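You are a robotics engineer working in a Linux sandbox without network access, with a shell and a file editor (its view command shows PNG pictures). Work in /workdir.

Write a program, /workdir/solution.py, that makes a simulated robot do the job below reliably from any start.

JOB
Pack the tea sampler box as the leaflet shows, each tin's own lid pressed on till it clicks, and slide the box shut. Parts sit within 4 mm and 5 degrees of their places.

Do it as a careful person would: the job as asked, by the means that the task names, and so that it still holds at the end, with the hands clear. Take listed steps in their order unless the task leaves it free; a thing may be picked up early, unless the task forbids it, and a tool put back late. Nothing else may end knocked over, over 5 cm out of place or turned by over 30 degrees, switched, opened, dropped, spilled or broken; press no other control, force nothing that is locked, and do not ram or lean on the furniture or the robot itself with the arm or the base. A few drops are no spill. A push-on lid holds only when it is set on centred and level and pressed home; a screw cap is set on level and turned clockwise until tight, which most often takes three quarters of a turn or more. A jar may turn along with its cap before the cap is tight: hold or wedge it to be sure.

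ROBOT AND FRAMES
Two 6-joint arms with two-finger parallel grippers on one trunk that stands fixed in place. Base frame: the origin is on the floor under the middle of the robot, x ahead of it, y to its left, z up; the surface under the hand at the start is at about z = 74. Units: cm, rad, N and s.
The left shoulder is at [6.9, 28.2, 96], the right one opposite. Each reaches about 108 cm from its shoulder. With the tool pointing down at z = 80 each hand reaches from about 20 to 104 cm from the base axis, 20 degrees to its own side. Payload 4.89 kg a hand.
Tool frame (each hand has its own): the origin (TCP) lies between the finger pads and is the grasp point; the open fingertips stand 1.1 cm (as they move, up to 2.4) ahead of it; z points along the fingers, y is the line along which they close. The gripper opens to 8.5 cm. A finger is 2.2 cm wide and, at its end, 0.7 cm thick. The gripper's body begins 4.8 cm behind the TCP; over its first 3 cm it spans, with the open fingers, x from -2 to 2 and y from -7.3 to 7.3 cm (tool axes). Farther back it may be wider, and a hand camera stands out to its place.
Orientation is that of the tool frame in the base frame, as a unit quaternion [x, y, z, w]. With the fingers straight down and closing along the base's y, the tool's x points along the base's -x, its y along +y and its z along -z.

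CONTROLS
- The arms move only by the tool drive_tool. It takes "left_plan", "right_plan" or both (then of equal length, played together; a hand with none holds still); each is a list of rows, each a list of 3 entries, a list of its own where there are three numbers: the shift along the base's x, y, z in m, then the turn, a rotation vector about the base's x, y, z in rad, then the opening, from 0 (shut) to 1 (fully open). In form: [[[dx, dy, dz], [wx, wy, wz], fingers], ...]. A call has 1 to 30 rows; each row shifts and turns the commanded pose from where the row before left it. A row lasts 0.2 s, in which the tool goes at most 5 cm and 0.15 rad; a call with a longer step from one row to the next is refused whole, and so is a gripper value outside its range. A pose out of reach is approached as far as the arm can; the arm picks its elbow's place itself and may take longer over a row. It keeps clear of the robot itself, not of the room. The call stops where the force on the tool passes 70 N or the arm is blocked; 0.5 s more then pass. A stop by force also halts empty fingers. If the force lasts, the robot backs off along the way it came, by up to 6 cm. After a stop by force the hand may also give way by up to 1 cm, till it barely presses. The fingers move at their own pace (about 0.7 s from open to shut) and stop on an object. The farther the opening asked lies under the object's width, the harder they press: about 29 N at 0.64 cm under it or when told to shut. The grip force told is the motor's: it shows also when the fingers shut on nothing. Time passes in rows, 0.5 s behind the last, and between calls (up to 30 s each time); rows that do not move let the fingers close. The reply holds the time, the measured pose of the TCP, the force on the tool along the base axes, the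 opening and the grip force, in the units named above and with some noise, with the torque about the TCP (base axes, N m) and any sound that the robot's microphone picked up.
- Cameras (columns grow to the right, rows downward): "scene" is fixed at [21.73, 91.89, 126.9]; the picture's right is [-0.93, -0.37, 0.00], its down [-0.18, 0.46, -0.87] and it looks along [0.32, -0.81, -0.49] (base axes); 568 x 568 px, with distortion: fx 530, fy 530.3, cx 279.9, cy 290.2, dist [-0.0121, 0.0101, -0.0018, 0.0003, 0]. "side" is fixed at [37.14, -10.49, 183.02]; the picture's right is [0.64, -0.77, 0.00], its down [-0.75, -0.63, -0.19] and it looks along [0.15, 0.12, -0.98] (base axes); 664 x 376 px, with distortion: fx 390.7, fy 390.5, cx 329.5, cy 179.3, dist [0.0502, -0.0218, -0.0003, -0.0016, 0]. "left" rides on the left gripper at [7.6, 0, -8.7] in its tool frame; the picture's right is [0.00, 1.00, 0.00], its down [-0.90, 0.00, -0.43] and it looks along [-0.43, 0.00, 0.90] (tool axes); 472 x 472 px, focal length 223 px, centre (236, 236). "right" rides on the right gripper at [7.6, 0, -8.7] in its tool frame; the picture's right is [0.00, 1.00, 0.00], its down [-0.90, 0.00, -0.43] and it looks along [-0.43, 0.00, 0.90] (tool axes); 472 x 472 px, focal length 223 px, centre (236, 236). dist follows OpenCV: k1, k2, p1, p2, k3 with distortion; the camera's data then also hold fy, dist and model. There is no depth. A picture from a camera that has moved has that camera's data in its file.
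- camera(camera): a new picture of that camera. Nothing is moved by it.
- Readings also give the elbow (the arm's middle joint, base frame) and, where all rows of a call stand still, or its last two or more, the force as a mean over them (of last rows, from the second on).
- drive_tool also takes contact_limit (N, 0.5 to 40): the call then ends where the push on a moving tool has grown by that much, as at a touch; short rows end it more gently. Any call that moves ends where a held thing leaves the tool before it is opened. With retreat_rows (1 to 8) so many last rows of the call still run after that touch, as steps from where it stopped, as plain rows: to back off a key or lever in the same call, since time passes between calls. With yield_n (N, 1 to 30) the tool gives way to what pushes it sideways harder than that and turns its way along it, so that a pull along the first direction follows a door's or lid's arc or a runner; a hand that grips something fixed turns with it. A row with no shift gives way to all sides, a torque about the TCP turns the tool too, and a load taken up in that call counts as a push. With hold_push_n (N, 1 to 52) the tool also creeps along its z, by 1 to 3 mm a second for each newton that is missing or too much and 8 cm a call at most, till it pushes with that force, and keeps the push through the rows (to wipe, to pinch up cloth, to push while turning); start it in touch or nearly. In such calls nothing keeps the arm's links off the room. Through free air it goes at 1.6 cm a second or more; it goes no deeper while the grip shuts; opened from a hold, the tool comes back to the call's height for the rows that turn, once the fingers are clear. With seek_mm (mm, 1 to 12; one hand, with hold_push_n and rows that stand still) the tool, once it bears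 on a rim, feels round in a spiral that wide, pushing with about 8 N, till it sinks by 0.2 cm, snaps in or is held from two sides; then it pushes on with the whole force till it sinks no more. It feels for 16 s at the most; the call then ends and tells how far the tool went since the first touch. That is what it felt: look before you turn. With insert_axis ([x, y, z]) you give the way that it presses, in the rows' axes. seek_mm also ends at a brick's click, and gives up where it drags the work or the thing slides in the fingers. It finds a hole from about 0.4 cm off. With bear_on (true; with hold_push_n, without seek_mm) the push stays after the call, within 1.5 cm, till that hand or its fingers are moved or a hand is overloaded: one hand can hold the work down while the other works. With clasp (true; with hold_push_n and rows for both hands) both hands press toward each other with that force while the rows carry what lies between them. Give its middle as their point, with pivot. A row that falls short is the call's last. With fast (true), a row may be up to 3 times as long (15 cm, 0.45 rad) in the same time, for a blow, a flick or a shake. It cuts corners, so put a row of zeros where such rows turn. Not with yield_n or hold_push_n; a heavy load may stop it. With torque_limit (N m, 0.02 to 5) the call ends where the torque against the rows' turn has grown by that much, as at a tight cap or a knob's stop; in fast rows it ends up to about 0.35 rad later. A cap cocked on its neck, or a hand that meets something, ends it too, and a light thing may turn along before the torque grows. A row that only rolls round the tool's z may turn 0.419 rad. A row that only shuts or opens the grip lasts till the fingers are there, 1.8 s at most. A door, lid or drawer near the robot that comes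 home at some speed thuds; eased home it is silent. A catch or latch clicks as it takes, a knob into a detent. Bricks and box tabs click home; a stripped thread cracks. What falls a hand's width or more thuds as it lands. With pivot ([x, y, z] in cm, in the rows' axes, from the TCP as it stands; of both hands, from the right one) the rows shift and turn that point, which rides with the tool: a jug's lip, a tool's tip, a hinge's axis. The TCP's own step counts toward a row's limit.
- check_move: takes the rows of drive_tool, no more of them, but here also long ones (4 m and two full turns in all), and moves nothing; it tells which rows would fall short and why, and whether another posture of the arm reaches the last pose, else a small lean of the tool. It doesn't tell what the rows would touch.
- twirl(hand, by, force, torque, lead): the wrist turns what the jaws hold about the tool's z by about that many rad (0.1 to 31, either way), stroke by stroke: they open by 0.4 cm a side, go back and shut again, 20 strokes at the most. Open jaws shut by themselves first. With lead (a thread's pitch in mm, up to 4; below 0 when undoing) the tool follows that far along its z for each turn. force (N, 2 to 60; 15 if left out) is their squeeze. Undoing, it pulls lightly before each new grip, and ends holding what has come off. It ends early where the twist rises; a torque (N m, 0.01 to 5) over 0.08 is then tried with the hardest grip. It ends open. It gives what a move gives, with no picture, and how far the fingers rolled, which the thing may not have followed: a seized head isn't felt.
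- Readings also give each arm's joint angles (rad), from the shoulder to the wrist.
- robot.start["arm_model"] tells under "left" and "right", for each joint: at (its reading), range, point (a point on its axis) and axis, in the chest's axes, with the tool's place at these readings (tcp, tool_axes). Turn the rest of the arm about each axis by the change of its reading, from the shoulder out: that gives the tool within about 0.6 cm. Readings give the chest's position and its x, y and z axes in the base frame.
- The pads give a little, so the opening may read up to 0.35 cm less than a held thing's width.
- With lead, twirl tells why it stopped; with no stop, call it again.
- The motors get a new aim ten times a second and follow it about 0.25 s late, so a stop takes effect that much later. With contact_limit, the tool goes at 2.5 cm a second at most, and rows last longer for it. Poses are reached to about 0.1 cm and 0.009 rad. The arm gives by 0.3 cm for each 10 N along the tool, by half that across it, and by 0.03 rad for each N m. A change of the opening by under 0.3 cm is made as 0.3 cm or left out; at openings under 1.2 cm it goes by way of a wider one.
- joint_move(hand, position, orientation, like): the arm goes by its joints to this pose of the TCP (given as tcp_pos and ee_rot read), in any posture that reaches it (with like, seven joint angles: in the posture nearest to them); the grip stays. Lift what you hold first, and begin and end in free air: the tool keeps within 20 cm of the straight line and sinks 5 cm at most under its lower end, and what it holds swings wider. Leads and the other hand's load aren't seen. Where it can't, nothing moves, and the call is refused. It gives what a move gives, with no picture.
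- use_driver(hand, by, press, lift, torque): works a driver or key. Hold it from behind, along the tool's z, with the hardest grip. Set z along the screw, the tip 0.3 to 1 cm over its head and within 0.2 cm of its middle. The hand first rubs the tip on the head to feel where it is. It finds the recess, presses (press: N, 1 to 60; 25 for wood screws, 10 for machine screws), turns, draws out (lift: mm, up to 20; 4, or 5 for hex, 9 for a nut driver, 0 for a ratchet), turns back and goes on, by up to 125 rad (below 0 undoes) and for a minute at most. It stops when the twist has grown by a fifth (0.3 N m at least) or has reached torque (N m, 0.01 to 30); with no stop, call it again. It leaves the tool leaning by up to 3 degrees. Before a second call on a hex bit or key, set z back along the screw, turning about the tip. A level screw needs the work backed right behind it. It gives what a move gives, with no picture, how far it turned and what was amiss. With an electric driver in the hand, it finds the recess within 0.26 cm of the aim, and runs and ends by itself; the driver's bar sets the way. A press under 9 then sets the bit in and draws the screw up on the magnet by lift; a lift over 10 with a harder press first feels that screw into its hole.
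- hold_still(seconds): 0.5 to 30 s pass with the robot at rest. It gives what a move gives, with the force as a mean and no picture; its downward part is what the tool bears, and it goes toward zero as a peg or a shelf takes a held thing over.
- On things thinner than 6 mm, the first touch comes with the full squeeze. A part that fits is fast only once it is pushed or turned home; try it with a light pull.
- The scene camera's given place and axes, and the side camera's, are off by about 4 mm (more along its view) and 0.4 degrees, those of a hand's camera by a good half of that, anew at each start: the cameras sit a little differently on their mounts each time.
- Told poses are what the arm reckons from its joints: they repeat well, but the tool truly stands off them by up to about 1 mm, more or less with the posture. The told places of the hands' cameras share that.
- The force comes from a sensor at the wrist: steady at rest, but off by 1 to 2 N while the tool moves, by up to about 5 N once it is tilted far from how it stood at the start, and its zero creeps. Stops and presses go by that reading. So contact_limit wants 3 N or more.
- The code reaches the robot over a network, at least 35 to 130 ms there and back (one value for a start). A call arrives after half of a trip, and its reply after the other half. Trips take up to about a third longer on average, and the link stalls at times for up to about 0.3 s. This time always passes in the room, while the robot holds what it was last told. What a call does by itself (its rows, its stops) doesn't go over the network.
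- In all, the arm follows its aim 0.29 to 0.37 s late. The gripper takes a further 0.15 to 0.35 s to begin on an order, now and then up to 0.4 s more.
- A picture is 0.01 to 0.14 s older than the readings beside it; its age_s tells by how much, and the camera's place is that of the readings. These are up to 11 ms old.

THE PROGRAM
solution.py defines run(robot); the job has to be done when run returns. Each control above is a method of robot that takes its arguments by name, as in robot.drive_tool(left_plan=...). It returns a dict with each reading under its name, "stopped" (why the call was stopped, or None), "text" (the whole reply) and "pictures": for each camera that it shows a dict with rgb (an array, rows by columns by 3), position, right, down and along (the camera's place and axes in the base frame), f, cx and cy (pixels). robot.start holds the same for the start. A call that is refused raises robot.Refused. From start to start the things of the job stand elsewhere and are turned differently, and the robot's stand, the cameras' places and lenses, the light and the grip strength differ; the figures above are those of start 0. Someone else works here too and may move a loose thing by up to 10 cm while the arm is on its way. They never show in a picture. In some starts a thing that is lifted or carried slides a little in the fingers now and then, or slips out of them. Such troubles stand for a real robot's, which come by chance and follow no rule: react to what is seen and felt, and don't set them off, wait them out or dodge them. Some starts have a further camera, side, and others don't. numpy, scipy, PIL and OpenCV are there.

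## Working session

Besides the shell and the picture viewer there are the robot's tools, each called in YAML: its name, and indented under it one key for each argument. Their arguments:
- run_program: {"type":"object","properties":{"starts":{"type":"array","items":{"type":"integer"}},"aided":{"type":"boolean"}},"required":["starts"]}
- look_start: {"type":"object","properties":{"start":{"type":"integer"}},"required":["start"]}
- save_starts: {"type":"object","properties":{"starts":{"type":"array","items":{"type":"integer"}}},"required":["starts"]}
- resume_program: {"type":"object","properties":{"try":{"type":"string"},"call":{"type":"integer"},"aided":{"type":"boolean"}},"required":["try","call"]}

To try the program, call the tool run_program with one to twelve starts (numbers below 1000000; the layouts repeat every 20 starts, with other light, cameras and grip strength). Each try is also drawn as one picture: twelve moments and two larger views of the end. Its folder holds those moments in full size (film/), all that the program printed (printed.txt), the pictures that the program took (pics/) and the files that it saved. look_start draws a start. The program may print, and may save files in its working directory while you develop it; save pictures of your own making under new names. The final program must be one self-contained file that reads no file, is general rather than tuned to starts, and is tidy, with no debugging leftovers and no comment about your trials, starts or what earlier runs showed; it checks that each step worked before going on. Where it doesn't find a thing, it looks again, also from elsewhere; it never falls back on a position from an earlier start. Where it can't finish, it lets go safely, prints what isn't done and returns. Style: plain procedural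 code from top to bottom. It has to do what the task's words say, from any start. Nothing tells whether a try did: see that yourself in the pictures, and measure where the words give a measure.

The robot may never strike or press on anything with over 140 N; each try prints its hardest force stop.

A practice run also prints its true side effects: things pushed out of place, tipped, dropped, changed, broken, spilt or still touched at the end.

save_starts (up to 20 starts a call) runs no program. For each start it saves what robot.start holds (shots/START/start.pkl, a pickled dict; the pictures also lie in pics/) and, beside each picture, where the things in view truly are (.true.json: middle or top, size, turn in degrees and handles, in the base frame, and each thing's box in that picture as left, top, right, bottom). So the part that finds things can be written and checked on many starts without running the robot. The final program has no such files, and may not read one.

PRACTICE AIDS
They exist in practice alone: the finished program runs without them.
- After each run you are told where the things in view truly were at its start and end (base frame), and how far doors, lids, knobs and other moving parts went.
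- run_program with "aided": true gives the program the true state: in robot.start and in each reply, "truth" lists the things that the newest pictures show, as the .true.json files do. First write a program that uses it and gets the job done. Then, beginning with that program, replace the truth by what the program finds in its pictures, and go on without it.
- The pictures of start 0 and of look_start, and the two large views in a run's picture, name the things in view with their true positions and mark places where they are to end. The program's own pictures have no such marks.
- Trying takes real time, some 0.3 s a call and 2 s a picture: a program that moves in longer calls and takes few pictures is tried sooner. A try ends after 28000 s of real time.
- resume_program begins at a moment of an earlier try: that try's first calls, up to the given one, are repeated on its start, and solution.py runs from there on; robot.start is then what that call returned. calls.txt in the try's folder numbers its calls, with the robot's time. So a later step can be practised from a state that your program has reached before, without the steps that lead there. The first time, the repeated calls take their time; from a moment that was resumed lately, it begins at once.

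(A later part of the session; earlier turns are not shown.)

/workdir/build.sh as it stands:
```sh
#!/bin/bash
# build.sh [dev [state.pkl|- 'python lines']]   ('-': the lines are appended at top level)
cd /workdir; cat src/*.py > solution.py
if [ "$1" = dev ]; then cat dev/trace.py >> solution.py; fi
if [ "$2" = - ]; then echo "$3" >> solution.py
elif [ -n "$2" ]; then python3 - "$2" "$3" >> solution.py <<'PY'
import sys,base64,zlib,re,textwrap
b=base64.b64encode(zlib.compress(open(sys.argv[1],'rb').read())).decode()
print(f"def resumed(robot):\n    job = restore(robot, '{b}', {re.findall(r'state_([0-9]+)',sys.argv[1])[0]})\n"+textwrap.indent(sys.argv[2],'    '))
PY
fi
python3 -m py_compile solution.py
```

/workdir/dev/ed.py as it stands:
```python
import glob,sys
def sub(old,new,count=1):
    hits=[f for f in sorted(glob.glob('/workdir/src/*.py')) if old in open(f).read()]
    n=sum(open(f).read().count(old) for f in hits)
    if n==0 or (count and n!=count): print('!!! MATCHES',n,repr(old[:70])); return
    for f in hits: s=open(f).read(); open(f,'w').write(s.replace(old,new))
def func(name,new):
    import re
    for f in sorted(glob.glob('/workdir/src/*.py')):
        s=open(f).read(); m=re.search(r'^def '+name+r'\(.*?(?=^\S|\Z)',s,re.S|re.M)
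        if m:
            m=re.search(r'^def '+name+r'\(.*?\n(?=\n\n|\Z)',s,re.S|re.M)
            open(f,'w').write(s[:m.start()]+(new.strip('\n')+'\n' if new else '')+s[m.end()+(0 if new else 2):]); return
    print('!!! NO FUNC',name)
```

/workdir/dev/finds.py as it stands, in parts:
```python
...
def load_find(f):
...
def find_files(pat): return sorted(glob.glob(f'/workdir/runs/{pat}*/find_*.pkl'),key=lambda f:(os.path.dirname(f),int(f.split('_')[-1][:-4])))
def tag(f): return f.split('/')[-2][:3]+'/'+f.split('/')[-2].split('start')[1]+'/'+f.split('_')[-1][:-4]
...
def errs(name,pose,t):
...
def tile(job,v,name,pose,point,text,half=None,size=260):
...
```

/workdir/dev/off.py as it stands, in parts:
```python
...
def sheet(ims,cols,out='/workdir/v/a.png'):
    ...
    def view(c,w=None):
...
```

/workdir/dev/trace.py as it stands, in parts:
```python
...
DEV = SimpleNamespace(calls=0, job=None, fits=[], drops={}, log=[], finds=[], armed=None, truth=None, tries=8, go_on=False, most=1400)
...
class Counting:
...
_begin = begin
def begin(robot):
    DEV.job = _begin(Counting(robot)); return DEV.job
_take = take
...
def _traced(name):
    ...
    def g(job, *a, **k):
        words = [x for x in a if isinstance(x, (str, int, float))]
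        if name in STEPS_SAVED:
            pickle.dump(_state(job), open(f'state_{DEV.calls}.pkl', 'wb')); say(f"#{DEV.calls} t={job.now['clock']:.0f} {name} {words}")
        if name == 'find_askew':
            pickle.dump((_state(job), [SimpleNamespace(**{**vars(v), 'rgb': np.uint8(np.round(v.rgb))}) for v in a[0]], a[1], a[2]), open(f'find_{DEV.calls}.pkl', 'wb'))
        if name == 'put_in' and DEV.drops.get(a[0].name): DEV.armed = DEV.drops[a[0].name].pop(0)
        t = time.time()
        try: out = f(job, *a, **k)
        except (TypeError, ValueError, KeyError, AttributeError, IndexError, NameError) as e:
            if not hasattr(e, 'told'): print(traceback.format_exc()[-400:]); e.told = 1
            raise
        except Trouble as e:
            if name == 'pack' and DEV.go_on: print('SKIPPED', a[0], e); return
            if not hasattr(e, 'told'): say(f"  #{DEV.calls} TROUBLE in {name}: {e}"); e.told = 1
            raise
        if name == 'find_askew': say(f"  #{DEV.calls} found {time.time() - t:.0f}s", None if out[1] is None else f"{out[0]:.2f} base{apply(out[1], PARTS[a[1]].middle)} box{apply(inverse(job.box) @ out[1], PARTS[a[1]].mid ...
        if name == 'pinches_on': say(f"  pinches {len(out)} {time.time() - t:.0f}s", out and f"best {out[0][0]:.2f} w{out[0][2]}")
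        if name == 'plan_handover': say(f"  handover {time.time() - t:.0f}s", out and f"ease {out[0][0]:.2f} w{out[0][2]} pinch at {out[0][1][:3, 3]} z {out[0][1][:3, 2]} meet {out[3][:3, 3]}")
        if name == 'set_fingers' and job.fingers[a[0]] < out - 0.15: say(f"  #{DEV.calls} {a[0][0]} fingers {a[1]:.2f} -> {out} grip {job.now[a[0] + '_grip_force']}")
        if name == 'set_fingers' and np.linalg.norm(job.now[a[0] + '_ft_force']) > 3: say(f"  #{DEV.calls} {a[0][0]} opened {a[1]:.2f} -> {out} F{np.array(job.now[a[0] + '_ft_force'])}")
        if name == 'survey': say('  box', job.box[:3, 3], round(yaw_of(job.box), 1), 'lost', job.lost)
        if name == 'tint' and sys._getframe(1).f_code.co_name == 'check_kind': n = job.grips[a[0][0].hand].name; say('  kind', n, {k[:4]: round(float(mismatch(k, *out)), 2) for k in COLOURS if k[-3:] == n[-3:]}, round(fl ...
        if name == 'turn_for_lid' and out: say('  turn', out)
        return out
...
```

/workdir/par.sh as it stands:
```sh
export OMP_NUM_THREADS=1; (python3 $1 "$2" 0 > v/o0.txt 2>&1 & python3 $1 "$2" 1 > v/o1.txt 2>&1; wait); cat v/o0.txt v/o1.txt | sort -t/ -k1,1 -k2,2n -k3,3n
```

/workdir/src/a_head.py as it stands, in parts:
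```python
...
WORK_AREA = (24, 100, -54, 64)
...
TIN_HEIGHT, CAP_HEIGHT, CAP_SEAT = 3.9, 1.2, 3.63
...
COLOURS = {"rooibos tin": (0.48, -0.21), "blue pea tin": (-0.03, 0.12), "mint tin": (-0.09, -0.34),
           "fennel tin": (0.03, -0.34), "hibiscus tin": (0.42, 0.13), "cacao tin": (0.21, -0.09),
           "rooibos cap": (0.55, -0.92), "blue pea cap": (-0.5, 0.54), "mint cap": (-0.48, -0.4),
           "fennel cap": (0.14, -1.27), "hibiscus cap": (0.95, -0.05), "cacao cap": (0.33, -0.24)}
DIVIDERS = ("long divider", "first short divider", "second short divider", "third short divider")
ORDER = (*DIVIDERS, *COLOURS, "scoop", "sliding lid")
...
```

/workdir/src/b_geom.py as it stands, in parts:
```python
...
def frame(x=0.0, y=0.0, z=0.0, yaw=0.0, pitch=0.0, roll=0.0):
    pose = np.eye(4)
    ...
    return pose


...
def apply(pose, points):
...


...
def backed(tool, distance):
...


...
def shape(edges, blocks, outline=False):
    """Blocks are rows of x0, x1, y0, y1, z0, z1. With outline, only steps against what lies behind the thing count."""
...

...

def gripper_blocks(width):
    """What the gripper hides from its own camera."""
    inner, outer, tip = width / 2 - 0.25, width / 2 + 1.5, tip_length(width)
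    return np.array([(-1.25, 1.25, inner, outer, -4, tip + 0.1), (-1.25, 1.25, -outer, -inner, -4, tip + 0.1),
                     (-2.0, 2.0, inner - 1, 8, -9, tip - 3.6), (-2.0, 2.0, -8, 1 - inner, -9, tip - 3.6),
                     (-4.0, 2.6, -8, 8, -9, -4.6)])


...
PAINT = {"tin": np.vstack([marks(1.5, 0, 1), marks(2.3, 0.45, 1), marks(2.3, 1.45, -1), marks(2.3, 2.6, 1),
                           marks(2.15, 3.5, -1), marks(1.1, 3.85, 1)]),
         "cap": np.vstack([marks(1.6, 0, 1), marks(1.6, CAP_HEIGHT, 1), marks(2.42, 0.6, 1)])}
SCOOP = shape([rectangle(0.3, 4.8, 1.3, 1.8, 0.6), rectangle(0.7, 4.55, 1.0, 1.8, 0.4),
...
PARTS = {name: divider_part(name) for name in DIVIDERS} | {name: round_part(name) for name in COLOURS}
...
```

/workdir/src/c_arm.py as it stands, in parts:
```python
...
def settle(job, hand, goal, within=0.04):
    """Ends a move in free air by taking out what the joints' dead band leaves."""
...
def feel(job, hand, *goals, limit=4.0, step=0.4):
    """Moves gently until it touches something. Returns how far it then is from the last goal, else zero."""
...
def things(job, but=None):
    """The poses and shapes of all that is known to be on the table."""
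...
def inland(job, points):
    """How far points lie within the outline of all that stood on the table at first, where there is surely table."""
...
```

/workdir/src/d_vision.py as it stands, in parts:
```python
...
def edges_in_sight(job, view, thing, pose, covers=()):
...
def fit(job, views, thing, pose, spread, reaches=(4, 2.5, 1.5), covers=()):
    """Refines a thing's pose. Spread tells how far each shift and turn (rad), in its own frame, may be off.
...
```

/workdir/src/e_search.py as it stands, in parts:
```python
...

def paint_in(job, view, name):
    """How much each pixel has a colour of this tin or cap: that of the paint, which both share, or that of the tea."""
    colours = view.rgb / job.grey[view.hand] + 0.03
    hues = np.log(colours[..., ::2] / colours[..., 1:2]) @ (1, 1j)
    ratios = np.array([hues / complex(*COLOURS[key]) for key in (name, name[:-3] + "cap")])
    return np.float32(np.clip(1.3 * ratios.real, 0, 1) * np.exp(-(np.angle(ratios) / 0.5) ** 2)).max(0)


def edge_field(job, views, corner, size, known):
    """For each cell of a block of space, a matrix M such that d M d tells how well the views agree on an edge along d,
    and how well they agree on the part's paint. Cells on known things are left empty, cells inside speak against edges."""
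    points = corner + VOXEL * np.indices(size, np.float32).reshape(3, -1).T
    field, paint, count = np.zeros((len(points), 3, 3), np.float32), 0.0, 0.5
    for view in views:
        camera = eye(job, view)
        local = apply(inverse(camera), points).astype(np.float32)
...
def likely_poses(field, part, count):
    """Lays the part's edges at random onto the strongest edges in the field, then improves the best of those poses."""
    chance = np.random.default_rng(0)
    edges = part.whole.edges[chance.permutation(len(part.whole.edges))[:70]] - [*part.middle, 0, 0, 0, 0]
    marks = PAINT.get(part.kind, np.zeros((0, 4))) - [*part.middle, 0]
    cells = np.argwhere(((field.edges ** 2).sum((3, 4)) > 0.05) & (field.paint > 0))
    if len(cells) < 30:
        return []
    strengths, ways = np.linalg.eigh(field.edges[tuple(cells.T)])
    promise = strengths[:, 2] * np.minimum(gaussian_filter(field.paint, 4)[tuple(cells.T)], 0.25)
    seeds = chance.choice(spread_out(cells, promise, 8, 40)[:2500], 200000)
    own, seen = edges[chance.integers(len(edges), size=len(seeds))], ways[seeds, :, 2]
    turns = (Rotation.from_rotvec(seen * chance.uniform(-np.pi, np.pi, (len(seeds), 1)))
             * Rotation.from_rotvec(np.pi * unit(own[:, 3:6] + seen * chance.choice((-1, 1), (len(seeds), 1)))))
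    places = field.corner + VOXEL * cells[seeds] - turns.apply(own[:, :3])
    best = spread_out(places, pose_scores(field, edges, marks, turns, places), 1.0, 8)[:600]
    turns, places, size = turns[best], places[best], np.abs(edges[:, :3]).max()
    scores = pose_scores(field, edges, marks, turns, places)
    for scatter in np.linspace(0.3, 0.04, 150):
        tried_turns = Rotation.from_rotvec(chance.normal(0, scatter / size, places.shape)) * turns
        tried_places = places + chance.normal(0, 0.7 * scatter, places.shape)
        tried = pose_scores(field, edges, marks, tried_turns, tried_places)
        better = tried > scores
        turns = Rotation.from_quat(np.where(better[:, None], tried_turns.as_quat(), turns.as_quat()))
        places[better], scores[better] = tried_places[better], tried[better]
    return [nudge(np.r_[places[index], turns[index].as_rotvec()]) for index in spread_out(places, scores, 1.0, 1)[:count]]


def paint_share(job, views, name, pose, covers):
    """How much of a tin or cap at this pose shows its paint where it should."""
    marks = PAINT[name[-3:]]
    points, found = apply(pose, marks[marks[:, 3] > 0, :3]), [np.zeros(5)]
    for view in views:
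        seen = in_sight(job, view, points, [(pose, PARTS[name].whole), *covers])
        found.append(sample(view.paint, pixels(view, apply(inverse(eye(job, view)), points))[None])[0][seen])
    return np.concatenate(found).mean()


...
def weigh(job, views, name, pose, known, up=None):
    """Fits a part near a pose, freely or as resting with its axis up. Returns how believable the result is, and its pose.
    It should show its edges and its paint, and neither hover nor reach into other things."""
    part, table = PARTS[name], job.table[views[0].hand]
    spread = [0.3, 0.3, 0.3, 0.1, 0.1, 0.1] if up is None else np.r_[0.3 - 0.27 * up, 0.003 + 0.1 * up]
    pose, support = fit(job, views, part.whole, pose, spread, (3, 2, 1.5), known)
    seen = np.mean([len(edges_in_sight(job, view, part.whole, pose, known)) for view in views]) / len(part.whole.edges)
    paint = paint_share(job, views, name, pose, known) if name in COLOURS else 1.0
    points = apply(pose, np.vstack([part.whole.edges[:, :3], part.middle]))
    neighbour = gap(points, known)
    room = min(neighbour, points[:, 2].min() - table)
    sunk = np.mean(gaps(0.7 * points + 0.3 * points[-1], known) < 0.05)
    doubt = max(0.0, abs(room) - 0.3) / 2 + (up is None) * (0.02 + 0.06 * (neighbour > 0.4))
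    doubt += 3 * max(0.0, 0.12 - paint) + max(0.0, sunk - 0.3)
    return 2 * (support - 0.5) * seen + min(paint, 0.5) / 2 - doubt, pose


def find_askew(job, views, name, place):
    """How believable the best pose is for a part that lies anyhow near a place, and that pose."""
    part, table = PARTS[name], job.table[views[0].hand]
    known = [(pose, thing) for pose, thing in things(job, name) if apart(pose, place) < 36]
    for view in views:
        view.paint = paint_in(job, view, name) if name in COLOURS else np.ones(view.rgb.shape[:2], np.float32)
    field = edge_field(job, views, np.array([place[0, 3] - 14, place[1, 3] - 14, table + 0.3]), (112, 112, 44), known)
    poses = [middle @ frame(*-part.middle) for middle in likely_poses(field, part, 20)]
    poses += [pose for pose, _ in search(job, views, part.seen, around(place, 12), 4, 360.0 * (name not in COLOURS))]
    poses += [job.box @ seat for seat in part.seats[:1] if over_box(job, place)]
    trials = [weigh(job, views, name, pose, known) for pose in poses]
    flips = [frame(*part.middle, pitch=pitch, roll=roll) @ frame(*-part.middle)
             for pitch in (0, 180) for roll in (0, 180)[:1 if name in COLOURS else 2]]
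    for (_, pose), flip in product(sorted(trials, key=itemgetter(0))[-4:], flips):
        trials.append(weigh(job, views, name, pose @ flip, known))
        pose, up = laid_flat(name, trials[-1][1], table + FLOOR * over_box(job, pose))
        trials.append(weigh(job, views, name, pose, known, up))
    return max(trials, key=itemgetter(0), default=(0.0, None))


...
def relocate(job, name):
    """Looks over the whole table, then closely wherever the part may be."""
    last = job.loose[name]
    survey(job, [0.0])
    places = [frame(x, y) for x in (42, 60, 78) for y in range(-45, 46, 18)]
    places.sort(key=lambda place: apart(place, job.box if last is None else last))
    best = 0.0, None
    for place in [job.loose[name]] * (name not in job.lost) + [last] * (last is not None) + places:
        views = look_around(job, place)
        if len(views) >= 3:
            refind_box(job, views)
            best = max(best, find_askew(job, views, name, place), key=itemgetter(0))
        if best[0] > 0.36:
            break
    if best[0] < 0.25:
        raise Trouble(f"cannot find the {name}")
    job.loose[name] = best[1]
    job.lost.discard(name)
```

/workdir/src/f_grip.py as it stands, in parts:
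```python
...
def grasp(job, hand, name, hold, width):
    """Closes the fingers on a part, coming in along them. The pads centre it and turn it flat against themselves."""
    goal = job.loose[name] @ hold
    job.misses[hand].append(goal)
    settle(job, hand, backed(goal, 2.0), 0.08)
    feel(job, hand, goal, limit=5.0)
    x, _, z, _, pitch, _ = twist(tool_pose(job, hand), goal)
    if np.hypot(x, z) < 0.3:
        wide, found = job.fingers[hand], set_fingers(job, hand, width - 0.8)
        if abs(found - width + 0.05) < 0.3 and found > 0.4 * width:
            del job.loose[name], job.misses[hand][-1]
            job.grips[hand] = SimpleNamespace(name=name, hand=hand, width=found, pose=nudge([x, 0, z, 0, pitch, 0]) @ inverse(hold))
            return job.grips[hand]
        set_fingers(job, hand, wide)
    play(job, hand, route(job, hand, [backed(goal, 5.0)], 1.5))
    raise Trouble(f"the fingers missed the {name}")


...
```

```bash
cd /workdir; python3 - <<'E'
exec(open('dev/ed.py').read())
func("paint_in",'''def paint_in(job, view, name):
    """How much each pixel has a colour of this part: a tin's or cap's paint or tea, or else light wood."""
    colours = view.rgb / job.grey[view.hand] + 0.03
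    hues = np.log(colours[..., ::2] / colours[..., 1:2]) @ (1, 1j)

    def likeness(colour, spread):
        ratios = hues / complex(*colour)
        return np.float32(np.clip(1.3 * ratios.real, 0, 1) * np.exp(-(np.angle(ratios) / spread) ** 2))

    if name in COLOURS:
        return np.maximum(likeness(COLOURS[name], 0.5), likeness(COLOURS[name[:-3] + "cap"], 0.5))
    if name == "sliding lid":
        return likeness(DARK_WOOD, 0.6)
    return likeness(LIGHT_WOOD, 0.25) * np.float32(np.clip(5 * colours[..., 1] - 1, 0, 1))
''')
sub('''DIVIDERS = ("long divider",''','''LIGHT_WOOD, DARK_WOOD = (0.24, -0.35), (0.22, -0.13)
DIVIDERS = ("long divider",''')
sub('''         "cap": np.vstack([marks(1.6, 0, 1), marks(1.6, CAP_HEIGHT, 1), marks(2.42, 0.6, 1)])}''',
'''         "cap": np.vstack([marks(1.6, 0, 1), marks(1.6, CAP_HEIGHT, 1), marks(2.42, 0.6, 1)]),
         "long": patch(np.linspace(-8.2, 8.2, 9), (-0.2, 0.2), (0.9, 2.7)),
         "short": patch(np.linspace(-4.7, 4.7, 8), (-0.2, 0.2), (0.9, 2.7)),
         "scoop": np.vstack([patch((-4, -2.4, -0.8), (-0.68, 0.68), [0.9]), patch((-4, -2.4, -0.8), [0], (0.4, 1.35)),
                             patch((1.2, 2.5, 3.9), (-1.3, 1.3), [1.0]), patch((1.2, 2.5, 3.9), [0], (0.0, 1.8))]),
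         "lid": np.vstack([patch((7, 9), (-4, 0, 4), (0, 0.4)), patch((-9, -3, 3), (-5.45, 5.45), (0, 0.4))])}''')
sub('''def gripper_blocks(width):''','''def patch(xs, ys, zs):
    """A grid of points that show the part's colour."""
    return np.array(list(product(xs, ys, zs, [1])), float)


def gripper_blocks(width):''')
sub("marks = PAINT.get(part.kind, np.zeros((0, 4))) - [*part.middle, 0]","marks = PAINT[part.kind] - [*part.middle, 0]")
sub('''    """How much of a tin or cap at this pose shows its paint where it should."""
    marks = PAINT[name[-3:]]''','''    """How much of a part at this pose shows its colour where it should."""
    marks = PAINT[PARTS[name].kind]''')
sub("paint = paint_share(job, views, name, pose, known) if name in COLOURS else 1.0","paint = paint_share(job, views, name, pose, known)")
sub("view.paint = paint_in(job, view, name) if name in COLOURS else np.ones(view.rgb.shape[:2], np.float32)","view.paint = paint_in(job, view, name)")
E
cat > t31.py <<'E'
exec(open('dev/finds.py').read())
F=[f for p in sys.argv[1].split(',') for f in find_files(p)]; k=int(sys.argv[2]); n=0
for f in F:
    job,views,name,place,t=load_find(f)
    if os.environ.get('ONLY','') and not any(o in name for o in os.environ['ONLY'].split(',')): continue
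    if len(views)<3 or (os.environ.get('NEAR') and (t is None or np.hypot(*(np.array(t['centre'][:2])-place[:2,3]))>12)): continue
    n+=1
    if n%2!=k: continue
    v,pose=find_askew(job,views,name,place)
    known=[(p,th) for p,th in things(job,name)]
    print(tag(f),name[:14].ljust(14),f"{v:.2f}",errs(name,pose,t),'tilt',t and t.get('tilt'),'paint',pose is not None and round(paint_share(job,views,name,pose,known),2),'dist',t and round(np.hypot(*(np.array(t['centre'][:2])-place[:2,3]))),flush=True)
E
ONLY=divider,scoop,sliding bash par.sh t31.py 014,016,020,022_start62,024_start7,024_start66 | grep -v "dist [2-9][0-9]"
```

```text
014/42/92 long divider   0.57 (0.16, 1) tilt 90 paint 0.8 dist 4
014/42/132 first short di 0.67 (0.16, -1) tilt 80 paint 0.91 dist 2
014/42/174 second short d 0.56 (0.2, 0) tilt 91 paint 0.91 dist 6
014/42/213 third short di 0.60 (0.08, 0) tilt 90 paint 0.88 dist 13
014/42/722 scoop          0.47 (0.19, 2) tilt 178 paint 0.79 dist 2
014/42/761 sliding lid    0.46 (0.15, 0) tilt 17 paint 0.91 dist 2
014/45/92 long divider   0.76 (0.08, 1) tilt 92 paint 0.81 dist 1
014/45/133 first short di 0.73 (0.02, 0) tilt 37 paint 0.48 dist 4
014/45/173 second short d 0.75 (0.11, 0) tilt 40 paint 0.71 dist 6
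014/45/214 third short di 0.63 (0.08, 1) tilt 38 paint 0.29 dist 11
014/45/722 scoop          0.69 (0.01, 0) tilt 0 paint 0.69 dist 2
014/45/762 sliding lid    0.50 (0.12, 0) tilt 20 paint 0.9 dist 3
016/1/625 scoop          0.67 None tilt None paint 0.71 dist None
020/51/169 second short d 0.75 (0.12, -1) tilt 90 paint 0.93 dist 7
020/61/202 third short di 0.59 (0.12, 1) tilt 0 paint 0.91 dist 6
022/62/182 third short di 0.53 (0.15, 0) tilt 0 paint 0.91 dist 0
024/66/491 scoop          0.29 (0.1, 3) tilt 90 paint 0.68 dist 0
024/66/518 scoop          0.24 (0.66, 90) tilt 90 paint 0.59 dist 5
024/66/575 scoop          0.31 (0.44, 19) tilt 90 paint 0.68 dist 0
024/66/600 scoop          0.36 (0.21, -16) tilt 90 paint 0.77 dist 6
024/66/625 scoop          0.28 (0.41, 19) tilt 90 paint 0.63 dist 13
024/66/652 scoop          0.21 (26.77, 86) tilt 90 paint 0.7 dist 18
024/66/1092 scoop          0.09 (11.32, 33) tilt 90 paint 0.28 dist 17
024/66/1119 scoop          0.23 (24.85, -12) tilt 90 paint 0.58 dist 18
024/66/1221 scoop          0.37 (0.19, -16) tilt 90 paint 0.76 dist 6
024/66/1246 scoop          0.25 (0.85, 16) tilt 90 paint 0.65 dist 13
024/70/557 sliding lid    0.65 (0.1, 0) tilt 0 paint 0.8 dist 0
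024/73/138 first short di 0.47 (0.11, 0) tilt 0 paint 0.91 dist 4
024/73/163 first short di 0.58 (0.06, 0) tilt 0 paint 0.93 dist 2
024/75/670 sliding lid    0.63 (0.11, 0) tilt 0 paint 0.88 dist 0
024/76/181 third short di 0.71 (0.11, -1) tilt 86 paint 0.91 dist 9
```

```bash
cd /workdir; cat > t32.py <<'E'
exec(open('dev/finds.py').read())
ims=[]
for f in sys.argv[1:]:
    job,views,name,place,t=load_find(f); v,pose=find_askew(job,views,name,place)
    known=things(job,name); p,s=fit(job,views,PARTS[name].whole,pose,[.01]*3+[.001]*3,(1.5,),known)
    print(f,round(v,2),round(s,2),[len(edges_in_sight(job,w,PARTS[name].whole,pose,known)) for w in views],len(PARTS[name].whole.edges))
    ims+=[tile(job,w,name,pose,apply(pose,PARTS[name].middle),f[-7:-4],size=300) for w in views[1::2][:5]]
sheet(ims,4)
E
python3 t32.py runs/024_start66/find_{491,600,652}.pkl
```

```text
runs/024_start66/find_491.pkl 0.29 0.59 [67, 57, 64, 54, 50, 18, 54, 43] 108
runs/024_start66/find_600.pkl 0.36 0.65 [59, 86, 59, 39, 29, 6, 26, 23] 108
runs/024_start66/find_652.pkl 0.21 0.47 [31, 0, 31, 33, 36, 46, 35, 26] 108
```

View /workdir/v/a.png

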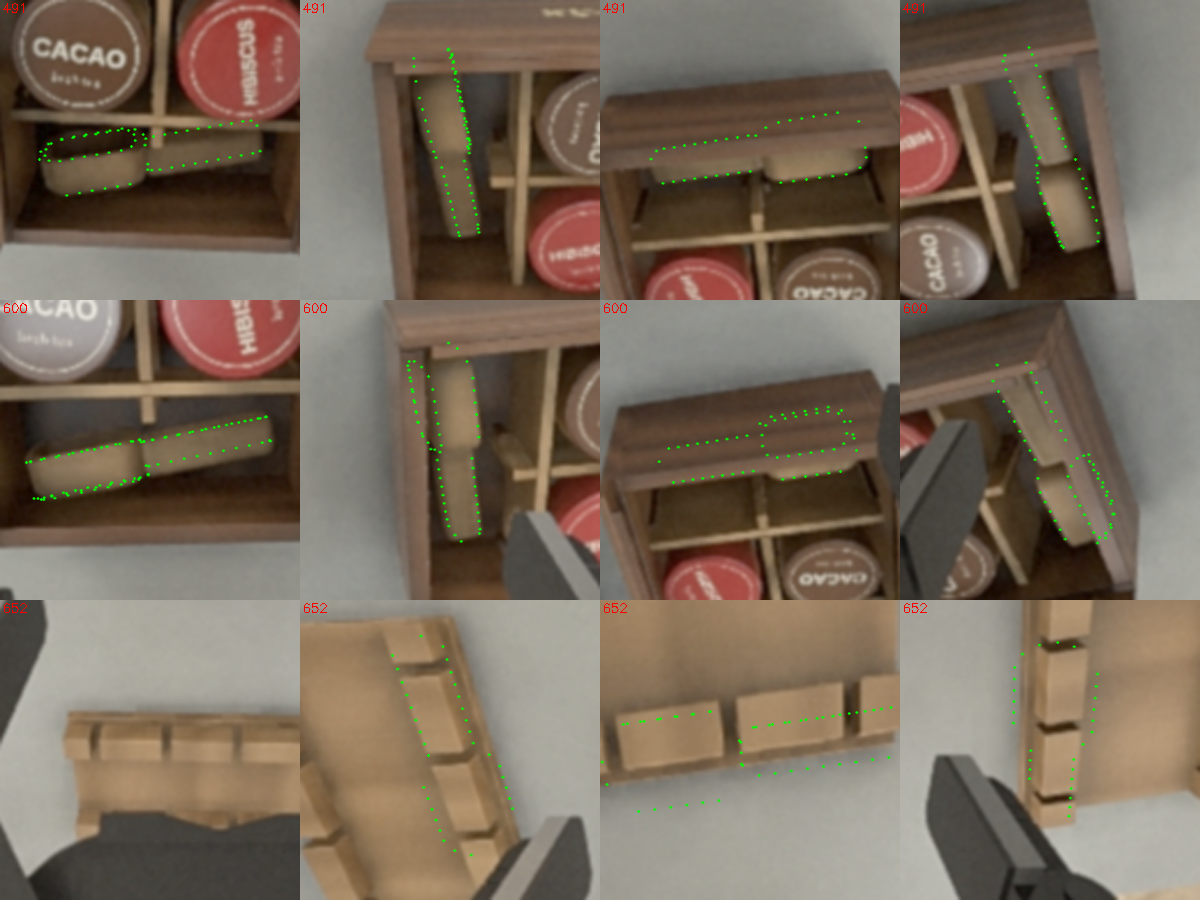

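```bash
cd /workdir; python3 - <<'E'
exec(open('dev/ed.py').read())
sub('''    for place in [job.loose[name]] * (name not in job.lost) + [last] * (last is not None) + places:''',
'''    for count, place in enumerate([job.loose[name]] * (name not in job.lost) + [last] * (last is not None) + places):''')
sub("if best[0] > 0.36:","if best[0] > max(0.25, 0.36 - 0.04 * count):")
sub('''    places = [frame(x, y) for x in (42, 60, 78) for y in range(-45, 46, 18)]
''','''    grid = np.array(list(product(range(WORK_AREA[0] + 14, WORK_AREA[1], 18), range(WORK_AREA[2] + 12, WORK_AREA[3], 18))))
    places = [frame(x, y) for x, y in grid[inland(job, grid) > -12]]
''')
sub('''    settle(job, hand, backed(goal, 2.0), 0.08)
    feel(job, hand, goal, limit=5.0)
''','''    if not feel(job, hand, backed(goal, 2.0), limit=6.0, step=0.5):
        settle(job, hand, backed(goal, 2.0), 0.08)
        feel(job, hand, goal, limit=5.0)
''')
s=open('dev/trace.py').read()
s=s.replace("    DEV.job = _begin(Counting(robot)); return DEV.job","""    if hasattr(DEV, 'chance'):
        rng = np.random.default_rng(int(np.asarray(robot.start['pictures']['left']['rgb']).sum()))
        DEV.drops = {n: [float(rng.uniform(*DEV.span))] for n in ORDER if rng.uniform() < DEV.chance.get(PARTS[n].kind, 0)}
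    DEV.job = _begin(Counting(robot)); return DEV.job""")
s=s.replace("""print('SKIPPED', a[0], e); return""","""print('SKIPPED', a[0], e); job.loose.pop(a[0], 0); job.packed[a[0]] = PARTS[a[0]].seats[0]; return""")
open('dev/trace.py','w').write(s)
E
./build.sh dev - 'DEV.chance={"long":.6,"short":.35}; DEV.span=(.8,1.05); DEV.most=1200
_pack=pack
def pack(job,name):
    if name in DIVIDERS: _pack(job,name)
    else: raise KeyboardInterrupt("too many calls: enough")'
```

```text
(no output)
```

run_program:
  starts: [80,82,83,84,85,86,88,89]
  aided: true

```text
start 80: the program ran to its end; ended at 248 s after 166 calls; force stops 0; side effects: none; picture: runs/025_start80/film.png
truly, at the start (base frame, cm): sampler box middle [62.8, 6.7, 77.1], turned -89.0 degrees; long divider middle [57.3, -24.5, 76.4], turned -92.0 degrees; short divider middle [45.3, -23.9, 76.4], turned -92.0 degrees; short divider middle [49.3, -24.1, 76.4], turned -92.0 degrees; short divider middle [53.3, -24.2, 76.4], turned -92.0 degrees; rooibos tin middle [66.4, 31.2, 75.9], turned -167.0 degrees; mint tin middle [58.8, 24.6, 75.9], turned 95.0 degrees; hibiscus tin middle [76.0, 7.2, 75.9], turned 117.0 degrees; blue pea tin middle [73.5, 23.3, 75.9], turned -38.0 degrees; fennel tin middle [58.8, 33.3, 75.9], turned -58.0 degrees; cacao tin middle [81.4, 33.3, 75.9], turned -127.0 degrees; caddy scoop middle [69.8, -12.2, 74.9], turned 135.0 degrees; sliding lid middle [44.1, 8.8, 74.9], turned -90.0 degrees; rooibos lid middle [76.7, 43.8, 74.6], turned 2.0 degrees; mint lid middle [41.2, 31.0, 74.6], turned 12.0 degrees; hibiscus lid middle [46.0, 50.3, 74.6], turned 15.0 degrees
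truly, at the end (base frame, cm): sampler box middle [62.6, 6.6, 77.1], turned -89.0 degrees; long divider middle [62.6, 8.4, 76.4], turned -89.0 degrees; short divider middle [62.7, 0.3, 76.4], turned -179.0 degrees; short divider middle [62.6, 6.2, 76.4], turned -179.0 degrees; short divider middle [62.5, 11.9, 76.4], turned -179.0 degrees; rooibos tin middle [66.4, 31.2, 75.9], turned -167.0 degrees; mint tin middle [58.8, 24.6, 75.9], turned 95.0 degrees; hibiscus tin middle [76.0, 7.2, 75.9], turned 117.0 degrees; blue pea tin middle [73.5, 23.3, 75.9], turned -38.0 degrees; fennel tin middle [58.8, 33.3, 75.9], turned -58.0 degrees; cacao tin middle [81.4, 33.3, 75.9], turned -127.0 degrees; caddy scoop middle [69.8, -12.2, 74.9], turned 135.0 degrees; sliding lid middle [44.1, 8.8, 74.9], turned -90.0 degrees; rooibos lid middle [76.7, 43.8, 74.6], turned 2.0 degrees; mint lid middle [41.2, 31.0, 74.6], turned 12.0 degrees; hibiscus lid middle [46.0, 50.3, 74.6], turned 15.0 degrees
yboardInterrupt: too many calls: enough

calls 166 clock 247.9
off:

start 82: the program ran to its end; ended at 233 s after 153 calls; force stops 0; side effects: none; picture: runs/025_start82/film.png
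truly, at the start (base frame, cm): sampler box middle [62.1, -3.2, 77.1], turned -91.0 degrees; long divider middle [52.8, -33.6, 76.4], turned -100.0 degrees; short divider middle [41.0, -31.5, 76.4], turned -100.0 degrees; short divider middle [44.9, -32.2, 76.4], turned -100.0 degrees; short divider middle [48.9, -32.8, 76.4], turned -100.0 degrees; rooibos tin middle [63.0, 20.2, 75.9], turned -47.0 degrees; mint tin middle [73.7, 24.8, 75.9], turned 90.0 degrees; hibiscus tin middle [74.4, 4.9, 75.9], turned 38.0 degrees; blue pea tin middle [62.1, 30.2, 75.9], turned -59.0 degrees; fennel tin middle [82.1, 25.1, 75.9], turned -3.0 degrees; cacao tin middle [46.1, 16.7, 75.9], turned 70.0 degrees; caddy scoop middle [63.9, -22.2, 74.9], turned 115.0 degrees; sliding lid middle [46.1, -7.4, 74.9], turned -83.0 degrees; rooibos lid middle [49.4, 28.5, 74.6], turned -80.0 degrees; mint lid middle [38.2, 16.7, 74.6], turned -111.0 degrees; hibiscus lid middle [38.7, 24.7, 74.6], turned 123.0 degrees
truly, at the end (base frame, cm): sampler box middle [62.1, -3.1, 77.1], turned -91.0 degrees; long divider middle [62.1, -1.4, 76.4], turned -91.0 degrees; short divider middle [61.9, -9.4, 76.4], turned 179.0 degrees; short divider middle [62.0, -3.6, 76.4], turned 179.0 degrees; short divider middle [62.2, 2.2, 76.4], turned 179.0 degrees; rooibos tin middle [63.0, 20.2, 75.9], turned -47.0 degrees; mint tin middle [73.7, 24.8, 75.9], turned 90.0 degrees; hibiscus tin middle [74.4, 4.9, 75.9], turned 38.0 degrees; blue pea tin middle [62.1, 30.2, 75.9], turned -59.0 degrees; fennel tin middle [82.1, 25.1, 75.9], turned -3.0 degrees; cacao tin middle [46.1, 16.7, 75.9], turned 70.0 degrees; caddy scoop middle [63.9, -22.2, 74.9], turned 115.0 degrees; sliding lid middle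 [46.1, -7.4, 74.9], turned -83.0 degrees; rooibos lid middle [49.4, 28.5, 74.6], turned -80.0 degrees; mint lid middle [38.2, 16.7, 74.6], turned -111.0 degrees; hibiscus lid middle [38.7, 24.7, 74.6], turned 123.0 degrees
yboardInterrupt: too many calls: enough

calls 153 clock 233.4
off:

start 83: the program ran to its end; ended at 251 s after 153 calls; force stops 0; side effects: none; picture: runs/025_start83/film.png
truly, at the start (base frame, cm): sampler box middle [55.8, -9.6, 77.1], turned -88.0 degrees; long divider middle [50.2, -41.7, 76.4], turned -106.0 degrees; short divider middle [38.7, -38.3, 76.4], turned -106.0 degrees; short divider middle [42.6, -39.4, 76.4], turned -106.0 degrees; short divider middle [46.4, -40.5, 76.4], turned -106.0 degrees; rooibos tin middle [41.5, 40.3, 75.9], turned 97.0 degrees; mint tin middle [54.5, 27.0, 75.9], turned -78.0 degrees; hibiscus tin middle [61.7, 13.5, 75.9], turned -80.0 degrees; blue pea tin middle [57.1, 41.1, 75.9], turned -57.0 degrees; fennel tin middle [68.3, -4.9, 75.9], turned -20.0 degrees; cacao tin middle [69.9, 6.9, 75.9], turned -33.0 degrees; caddy scoop middle [67.9, -39.4, 74.9], turned 31.0 degrees; sliding lid middle [38.4, -8.3, 74.9], turned -87.0 degrees; rooibos lid middle [46.0, 29.5, 74.6], turned -136.0 degrees; mint lid middle [36.1, 11.1, 74.6], turned 160.0 degrees; hibiscus lid middle [53.6, 7.5, 74.6], turned 33.0 degrees
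truly, at the end (base frame, cm): sampler box middle [55.8, -9.6, 77.1], turned -88.0 degrees; long divider middle [55.8, -7.8, 76.4], turned -88.0 degrees; short divider middle [56.0, -15.8, 76.4], turned 2.0 degrees; short divider middle [55.8, -10.0, 76.4], turned 2.0 degrees; short divider middle [55.6, -4.2, 76.4], turned 2.0 degrees; rooibos tin middle [41.5, 40.3, 75.9], turned 97.0 degrees; mint tin middle [54.5, 27.0, 75.9], turned -78.0 degrees; hibiscus tin middle [61.7, 13.5, 75.9], turned -80.0 degrees; blue pea tin middle [57.1, 41.1, 75.9], turned -57.0 degrees; fennel tin middle [68.3, -4.9, 75.9], turned -20.0 degrees; cacao tin middle [69.9, 6.9, 75.9], turned -33.0 degrees; caddy scoop middle [67.9, -39.4, 74.9], turned 31.0 degrees; sliding lid middle [38.4, -8.3, 74.9], turned -87.0 degrees; rooibos lid middle [46.0, 29.5, 74.6], turned -136.0 degrees; mint lid middle [36.1, 11.1, 74.6], turned 160.0 degrees; hibiscus lid middle [53.6, 7.5, 74.6], turned 33.0 degrees
yboardInterrupt: too many calls: enough

calls 153 clock 250.6
off:

start 84: the program ran to its end; ended at 661 s after 395 calls; force stops 0; side effects: none; picture: runs/025_start84/film.png
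truly, at the start (base frame, cm): sampler box middle [63.6, -4.2, 77.1], turned 84.0 degrees; long divider middle [52.4, -38.8, 76.4], turned -117.0 degrees; short divider middle [41.8, -33.2, 76.4], turned -117.0 degrees; short divider middle [45.3, -35.0, 76.4], turned -117.0 degrees; short divider middle [48.9, -36.9, 76.4], turned -117.0 degrees; rooibos tin middle [63.3, 28.2, 75.9], turned 61.0 degrees; mint tin middle [67.2, 12.7, 75.9], turned 20.0 degrees; hibiscus tin middle [75.9, -10.6, 75.9], turned 0.0 degrees; blue pea tin middle [51.5, 8.0, 75.9], turned -118.0 degrees; fennel tin middle [80.3, 32.9, 75.9], turned 105.0 degrees; cacao tin middle [55.6, 36.3, 75.9], turned 132.0 degrees; caddy scoop middle [66.8, -25.0, 74.9], turned -166.0 degrees; sliding lid middle [44.5, -11.5, 74.9], turned -102.0 degrees; rooibos lid middle [50.4, 25.7, 74.6], turned -92.0 degrees; mint lid middle [43.7, 12.3, 74.6], turned -97.0 degrees; hibiscus lid middle [40.7, 19.5, 74.6], turned 4.0 degrees
truly, at the end (base frame, cm): sampler box middle [63.3, -4.2, 77.1], turned 83.0 degrees; long divider middle [63.1, -5.9, 76.4], turned 84.0 degrees; short divider middle [64.0, 2.0, 76.4], turned -7.0 degrees; short divider middle [63.3, -3.7, 76.4], turned 173.0 degrees; short divider middle [62.6, -9.5, 76.4], turned 173.0 degrees; rooibos tin middle [63.3, 28.2, 75.9], turned 61.0 degrees; mint tin middle [67.2, 12.7, 75.9], turned 20.0 degrees; hibiscus tin middle [75.9, -10.6, 75.9], turned 0.0 degrees; blue pea tin middle [51.5, 8.0, 75.9], turned -118.0 degrees; fennel tin middle [80.3, 32.9, 75.9], turned 105.0 degrees; cacao tin middle [55.6, 36.3, 75.9], turned 132.0 degrees; caddy scoop middle [66.8, -25.0, 74.9], turned -166.0 degrees; sliding lid middle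 [44.5, -11.5, 74.9], turned -102.0 degrees; rooibos lid middle [50.4, 25.7, 74.6], turned -92.0 degrees; mint lid middle [43.7, 12.3, 74.6], turned -97.0 degrees; hibiscus lid middle [40.7, 19.5, 74.6], turned 4.0 degrees
Trying again: the long divider slipped out of the fingers.
Trying again: the first short divider does not go in.
Trying again: the third short divider slipped out of the fingers.
yboardInterrupt: too many calls: enough

calls 395 clock 660.5
off:

start 85: the program ran to its end; ended at 532 s after 353 calls; force stops 0; side effects: none; picture: runs/025_start85/film.png
truly, at the start (base frame, cm): sampler box middle [65.7, -8.0, 77.1], turned -89.0 degrees; long divider middle [57.4, -32.4, 76.4], turned -99.0 degrees; short divider middle [45.5, -30.4, 76.4], turned -99.0 degrees; short divider middle [49.5, -31.0, 76.4], turned -99.0 degrees; short divider middle [53.4, -31.7, 76.4], turned -99.0 degrees; rooibos tin middle [62.1, 23.5, 75.9], turned 134.0 degrees; mint tin middle [70.3, 39.2, 75.9], turned 7.0 degrees; hibiscus tin middle [63.7, 10.7, 75.9], turned -4.0 degrees; blue pea tin middle [51.5, 26.1, 75.9], turned -130.0 degrees; fennel tin middle [49.5, 17.3, 75.9], turned 47.0 degrees; cacao tin middle [92.9, 20.5, 75.9], turned -25.0 degrees; caddy scoop middle [78.3, -27.2, 74.9], turned -10.0 degrees; sliding lid middle [49.5, -8.8, 74.9], turned -81.0 degrees; rooibos lid middle [72.0, 26.4, 74.6], turned -153.0 degrees; mint lid middle [49.6, 8.7, 74.6], turned -28.0 degrees; hibiscus lid middle [59.0, 43.9, 74.6], turned 150.0 degrees
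truly, at the end (base frame, cm): sampler box middle [68.9, -15.9, 77.1], turned -88.0 degrees; long divider middle [68.9, -14.2, 76.4], turned -88.0 degrees; short divider middle [69.1, -22.2, 76.4], turned -178.0 degrees; short divider middle [68.9, -16.3, 76.4], turned -178.0 degrees; short divider middle [68.7, -10.6, 76.4], turned -178.0 degrees; rooibos tin middle [62.1, 23.5, 75.9], turned 134.0 degrees; mint tin middle [70.3, 39.2, 75.9], turned 7.0 degrees; hibiscus tin middle [63.7, 10.7, 75.9], turned -4.0 degrees; blue pea tin middle [51.5, 26.1, 75.9], turned -130.0 degrees; fennel tin middle [49.5, 17.3, 75.9], turned 47.0 degrees; cacao tin middle [92.9, 20.5, 75.9], turned -25.0 degrees; caddy scoop middle [78.3, -27.2, 74.9], turned -10.0 degrees; sliding lid middle [49.5, -8.8, 74.9], turned -81.0 degrees; rooibos lid middle [72.0, 26.4, 74.6], turned -153.0 degrees; mint lid middle [49.6, 8.7, 74.6], turned -28.0 degrees; hibiscus lid middle [59.0, 43.9, 74.6], turned 150.0 degrees
Trying again: the long divider slipped out of the fingers.
yboardInterrupt: too many calls: enough

calls 353 clock 532.2
off:

start 86: the program ran to its end; ended at 1051 s after 704 calls; force stops 0; side effects: none; picture: runs/025_start86/film.png
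truly, at the start (base frame, cm): sampler box middle [77.2, 4.7, 77.1], turned -91.0 degrees; long divider middle [65.8, -26.3, 76.4], turned -89.0 degrees; short divider middle [53.8, -26.4, 76.4], turned -89.0 degrees; short divider middle [57.8, -26.3, 76.4], turned -89.0 degrees; short divider middle [61.8, -26.3, 76.4], turned -89.0 degrees; rooibos tin middle [93.3, 48.7, 75.9], turned -110.0 degrees; mint tin middle [76.4, 32.7, 75.9], turned -173.0 degrees; hibiscus tin middle [49.4, 26.9, 75.9], turned -83.0 degrees; blue pea tin middle [67.7, 54.6, 75.9], turned 50.0 degrees; fennel tin middle [83.7, 38.0, 75.9], turned 20.0 degrees; cacao tin middle [60.8, 27.9, 75.9], turned 170.0 degrees; caddy scoop middle [77.0, -17.8, 74.9], turned -19.0 degrees; sliding lid middle [55.3, 0.7, 74.9], turned 80.0 degrees; rooibos lid middle [51.4, 35.3, 74.6], turned -106.0 degrees; mint lid middle [66.9, 41.9, 74.6], turned -151.0 degrees; hibiscus lid middle [58.5, 49.2, 74.6], turned 99.0 degrees
truly, at the end (base frame, cm): sampler box middle [77.2, 4.7, 77.1], turned -91.0 degrees; long divider middle [74.2, 5.0, 74.8], turned -89.0 degrees; short divider middle [53.8, -26.4, 76.4], turned -89.0 degrees; short divider middle [57.8, -26.3, 76.4], turned -89.0 degrees; short divider middle [61.8, -26.3, 76.4], turned -89.0 degrees; rooibos tin middle [93.3, 48.7, 75.9], turned -110.0 degrees; mint tin middle [76.4, 32.7, 75.9], turned -173.0 degrees; hibiscus tin middle [49.4, 26.9, 75.9], turned -83.0 degrees; blue pea tin middle [67.7, 54.6, 75.9], turned 50.0 degrees; fennel tin middle [83.7, 38.0, 75.9], turned 20.0 degrees; cacao tin middle [60.8, 27.9, 75.9], turned 170.0 degrees; caddy scoop middle [77.0, -17.8, 74.9], turned -19.0 degrees; sliding lid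 middle [55.3, 0.7, 74.9], turned 80.0 degrees; rooibos lid middle [51.4, 35.3, 74.6], turned -106.0 degrees; mint lid middle [66.9, 41.9, 74.6], turned -151.0 degrees; hibiscus lid middle [58.5, 49.2, 74.6], turned 99.0 degrees
Trying again: the long divider slipped out of the fingers.
Trying again: the left hand cannot reach its goal.
Trying again: the left hand cannot reach its goal.
Trying again: the left hand cannot reach its goal.
Trying again: the left hand cannot reach its goal.
Trying again: the left hand cannot reach its goal.
Trying again: the left hand cannot reach its goal.
Trying again: the left hand cannot reach its goal.
Trying again: the left hand cannot reach its goal.
Trying again: the left hand cannot reach its goal.
Trying again: the left hand cannot reach its goal.
Trying again: the left hand cannot reach its goal.
Giving up: cannot pack the long divider.
Not packed: long divider, first short divider, second short divider, third short divider, rooibos tin, blue pea tin, mint tin, fennel tin, hibiscus tin, cacao tin, rooibos cap, blue pea cap, mint cap, fennel cap, hibiscus cap, cacao cap, scoop, sliding lid.
calls 704 clock 1050.9
off: londer 3.34

start 88: the program ran to its end; ended at 1116 s after 715 calls; force stops 0; side effects: none; picture: runs/025_start88/film.png
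truly, at the start (base frame, cm): sampler box middle [61.9, -10.9, 77.1], turned 72.0 degrees; long divider middle [47.9, -32.1, 76.4], turned -95.0 degrees; short divider middle [35.9, -31.1, 76.4], turned -95.0 degrees; short divider middle [39.9, -31.4, 76.4], turned -95.0 degrees; short divider middle [43.9, -31.7, 76.4], turned -95.0 degrees; rooibos tin middle [34.1, 24.5, 75.9], turned -138.0 degrees; mint tin middle [77.3, 27.0, 75.9], turned 78.0 degrees; hibiscus tin middle [67.6, 21.8, 75.9], turned 34.0 degrees; blue pea tin middle [64.5, 8.4, 75.9], turned 160.0 degrees; fennel tin middle [58.1, 16.0, 75.9], turned -87.0 degrees; cacao tin middle [49.0, 38.3, 75.9], turned -65.0 degrees; caddy scoop middle [60.2, -28.0, 74.9], turned 85.0 degrees; sliding lid middle [40.9, -5.3, 74.9], turned -85.0 degrees; rooibos lid middle [69.4, 33.3, 74.6], turned -94.0 degrees; mint lid middle [58.6, 33.1, 74.6], turned -87.0 degrees; hibiscus lid middle [39.1, 40.1, 74.6], turned -133.0 degrees
truly, at the end (base frame, cm): sampler box middle [61.9, -10.9, 77.1], turned 72.0 degrees; long divider middle [61.4, -12.4, 76.4], turned 72.0 degrees; short divider middle [35.9, -31.1, 76.4], turned -95.0 degrees; short divider middle [39.9, -31.4, 76.4], turned -95.0 degrees; short divider middle [54.6, -24.5, 74.2], turned -9.0 degrees; rooibos tin middle [34.1, 24.5, 75.9], turned -138.0 degrees; mint tin middle [77.3, 27.0, 75.9], turned 78.0 degrees; hibiscus tin middle [67.6, 21.8, 75.9], turned 34.0 degrees; blue pea tin middle [64.5, 8.4, 75.9], turned 160.0 degrees; fennel tin middle [58.1, 16.0, 75.9], turned -87.0 degrees; cacao tin middle [49.0, 38.3, 75.9], turned -65.0 degrees; caddy scoop middle [60.2, -28.0, 74.9], turned 85.0 degrees; sliding lid middle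 [40.9, -5.3, 74.9], turned -85.0 degrees; rooibos lid middle [69.4, 33.3, 74.6], turned -94.0 degrees; mint lid middle [58.6, 33.1, 74.6], turned -87.0 degrees; hibiscus lid middle [39.1, 40.1, 74.6], turned -133.0 degrees
Trying again: the first short divider slipped out of the fingers.
Trying again: the fingers missed the first short divider.
Trying again: the fingers missed the first short divider.
Trying again: the fingers missed the first short divider.
Trying again: the fingers missed the first short divider.
Trying again: the fingers missed the first short divider.
Trying again: the fingers missed the first short divider.
Trying again: the fingers missed the first short divider.
Trying again: the fingers missed the first short divider.
Trying again: the fingers missed the first short divider.
Trying again: the fingers missed the first short divider.
Trying again: the fingers missed the first short divider.
Giving up: cannot pack the first short divider.
Not packed: first short divider, second short divider, third short divider, rooibos tin, blue pea tin, mint tin, fennel tin, hibiscus tin, cacao tin, rooibos cap, blue pea cap, mint cap, fennel cap, hibiscus cap, cacao cap, scoop, sliding lid.
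calls 715 clock 1115.7
off:

start 89: the program ran to its end; ended at 391 s after 230 calls; force stops 0; side effects: none; picture: runs/025_start89/film.png
truly, at the start (base frame, cm): sampler box middle [73.2, 6.8, 77.1], turned -94.0 degrees; long divider middle [61.3, -21.7, 76.4], turned -55.0 degrees; short divider middle [51.5, -28.5, 76.4], turned -55.0 degrees; short divider middle [54.8, -26.2, 76.4], turned -55.0 degrees; short divider middle [58.0, -23.9, 76.4], turned -55.0 degrees; rooibos tin middle [56.8, 54.7, 75.9], turned 166.0 degrees; mint tin middle [70.2, 41.5, 75.9], turned 99.0 degrees; hibiscus tin middle [87.8, 38.8, 75.9], turned -84.0 degrees; blue pea tin middle [53.2, 41.8, 75.9], turned 38.0 degrees; fennel tin middle [90.5, 28.5, 75.9], turned -176.0 degrees; cacao tin middle [62.8, 24.6, 75.9], turned 91.0 degrees; caddy scoop middle [77.0, -13.7, 74.9], turned -141.0 degrees; sliding lid middle [55.4, 4.5, 74.9], turned -100.0 degrees; rooibos lid middle [68.2, 50.1, 74.6], turned 2.0 degrees; mint lid middle [53.8, 25.6, 74.6], turned 85.0 degrees; hibiscus lid middle [52.6, 33.5, 74.6], turned -88.0 degrees
truly, at the end (base frame, cm): sampler box middle [73.2, 6.8, 77.1], turned -94.0 degrees; long divider middle [73.3, 8.5, 76.4], turned -93.0 degrees; short divider middle [72.8, 0.5, 76.4], turned -3.0 degrees; short divider middle [73.1, 6.3, 76.4], turned 176.0 degrees; short divider middle [73.4, 12.1, 76.4], turned -3.0 degrees; rooibos tin middle [56.8, 54.7, 75.9], turned 166.0 degrees; mint tin middle [70.2, 41.5, 75.9], turned 99.0 degrees; hibiscus tin middle [87.8, 38.8, 75.9], turned -84.0 degrees; blue pea tin middle [53.2, 41.8, 75.9], turned 38.0 degrees; fennel tin middle [90.5, 28.5, 75.9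], turned -176.0 degrees; cacao tin middle [62.8, 24.6, 75.9], turned 91.0 degrees; caddy scoop middle [77.0, -13.7, 74.9], turned -141.0 degrees; sliding lid middle [55.5, 4.6, 74.9], turned -100.0 degrees; rooibos lid middle [68.2, 50.1, 74.6], turned 2.0 degrees; mint lid middle [53.8, 25.6, 74.6], turned 85.0 degrees; hibiscus lid middle [52.6, 33.5, 74.6], turned -88.0 degrees
Trying again: the second short divider slipped out of the fingers.
yboardInterrupt: too many calls: enough

calls 230 clock 391.1
off:
```

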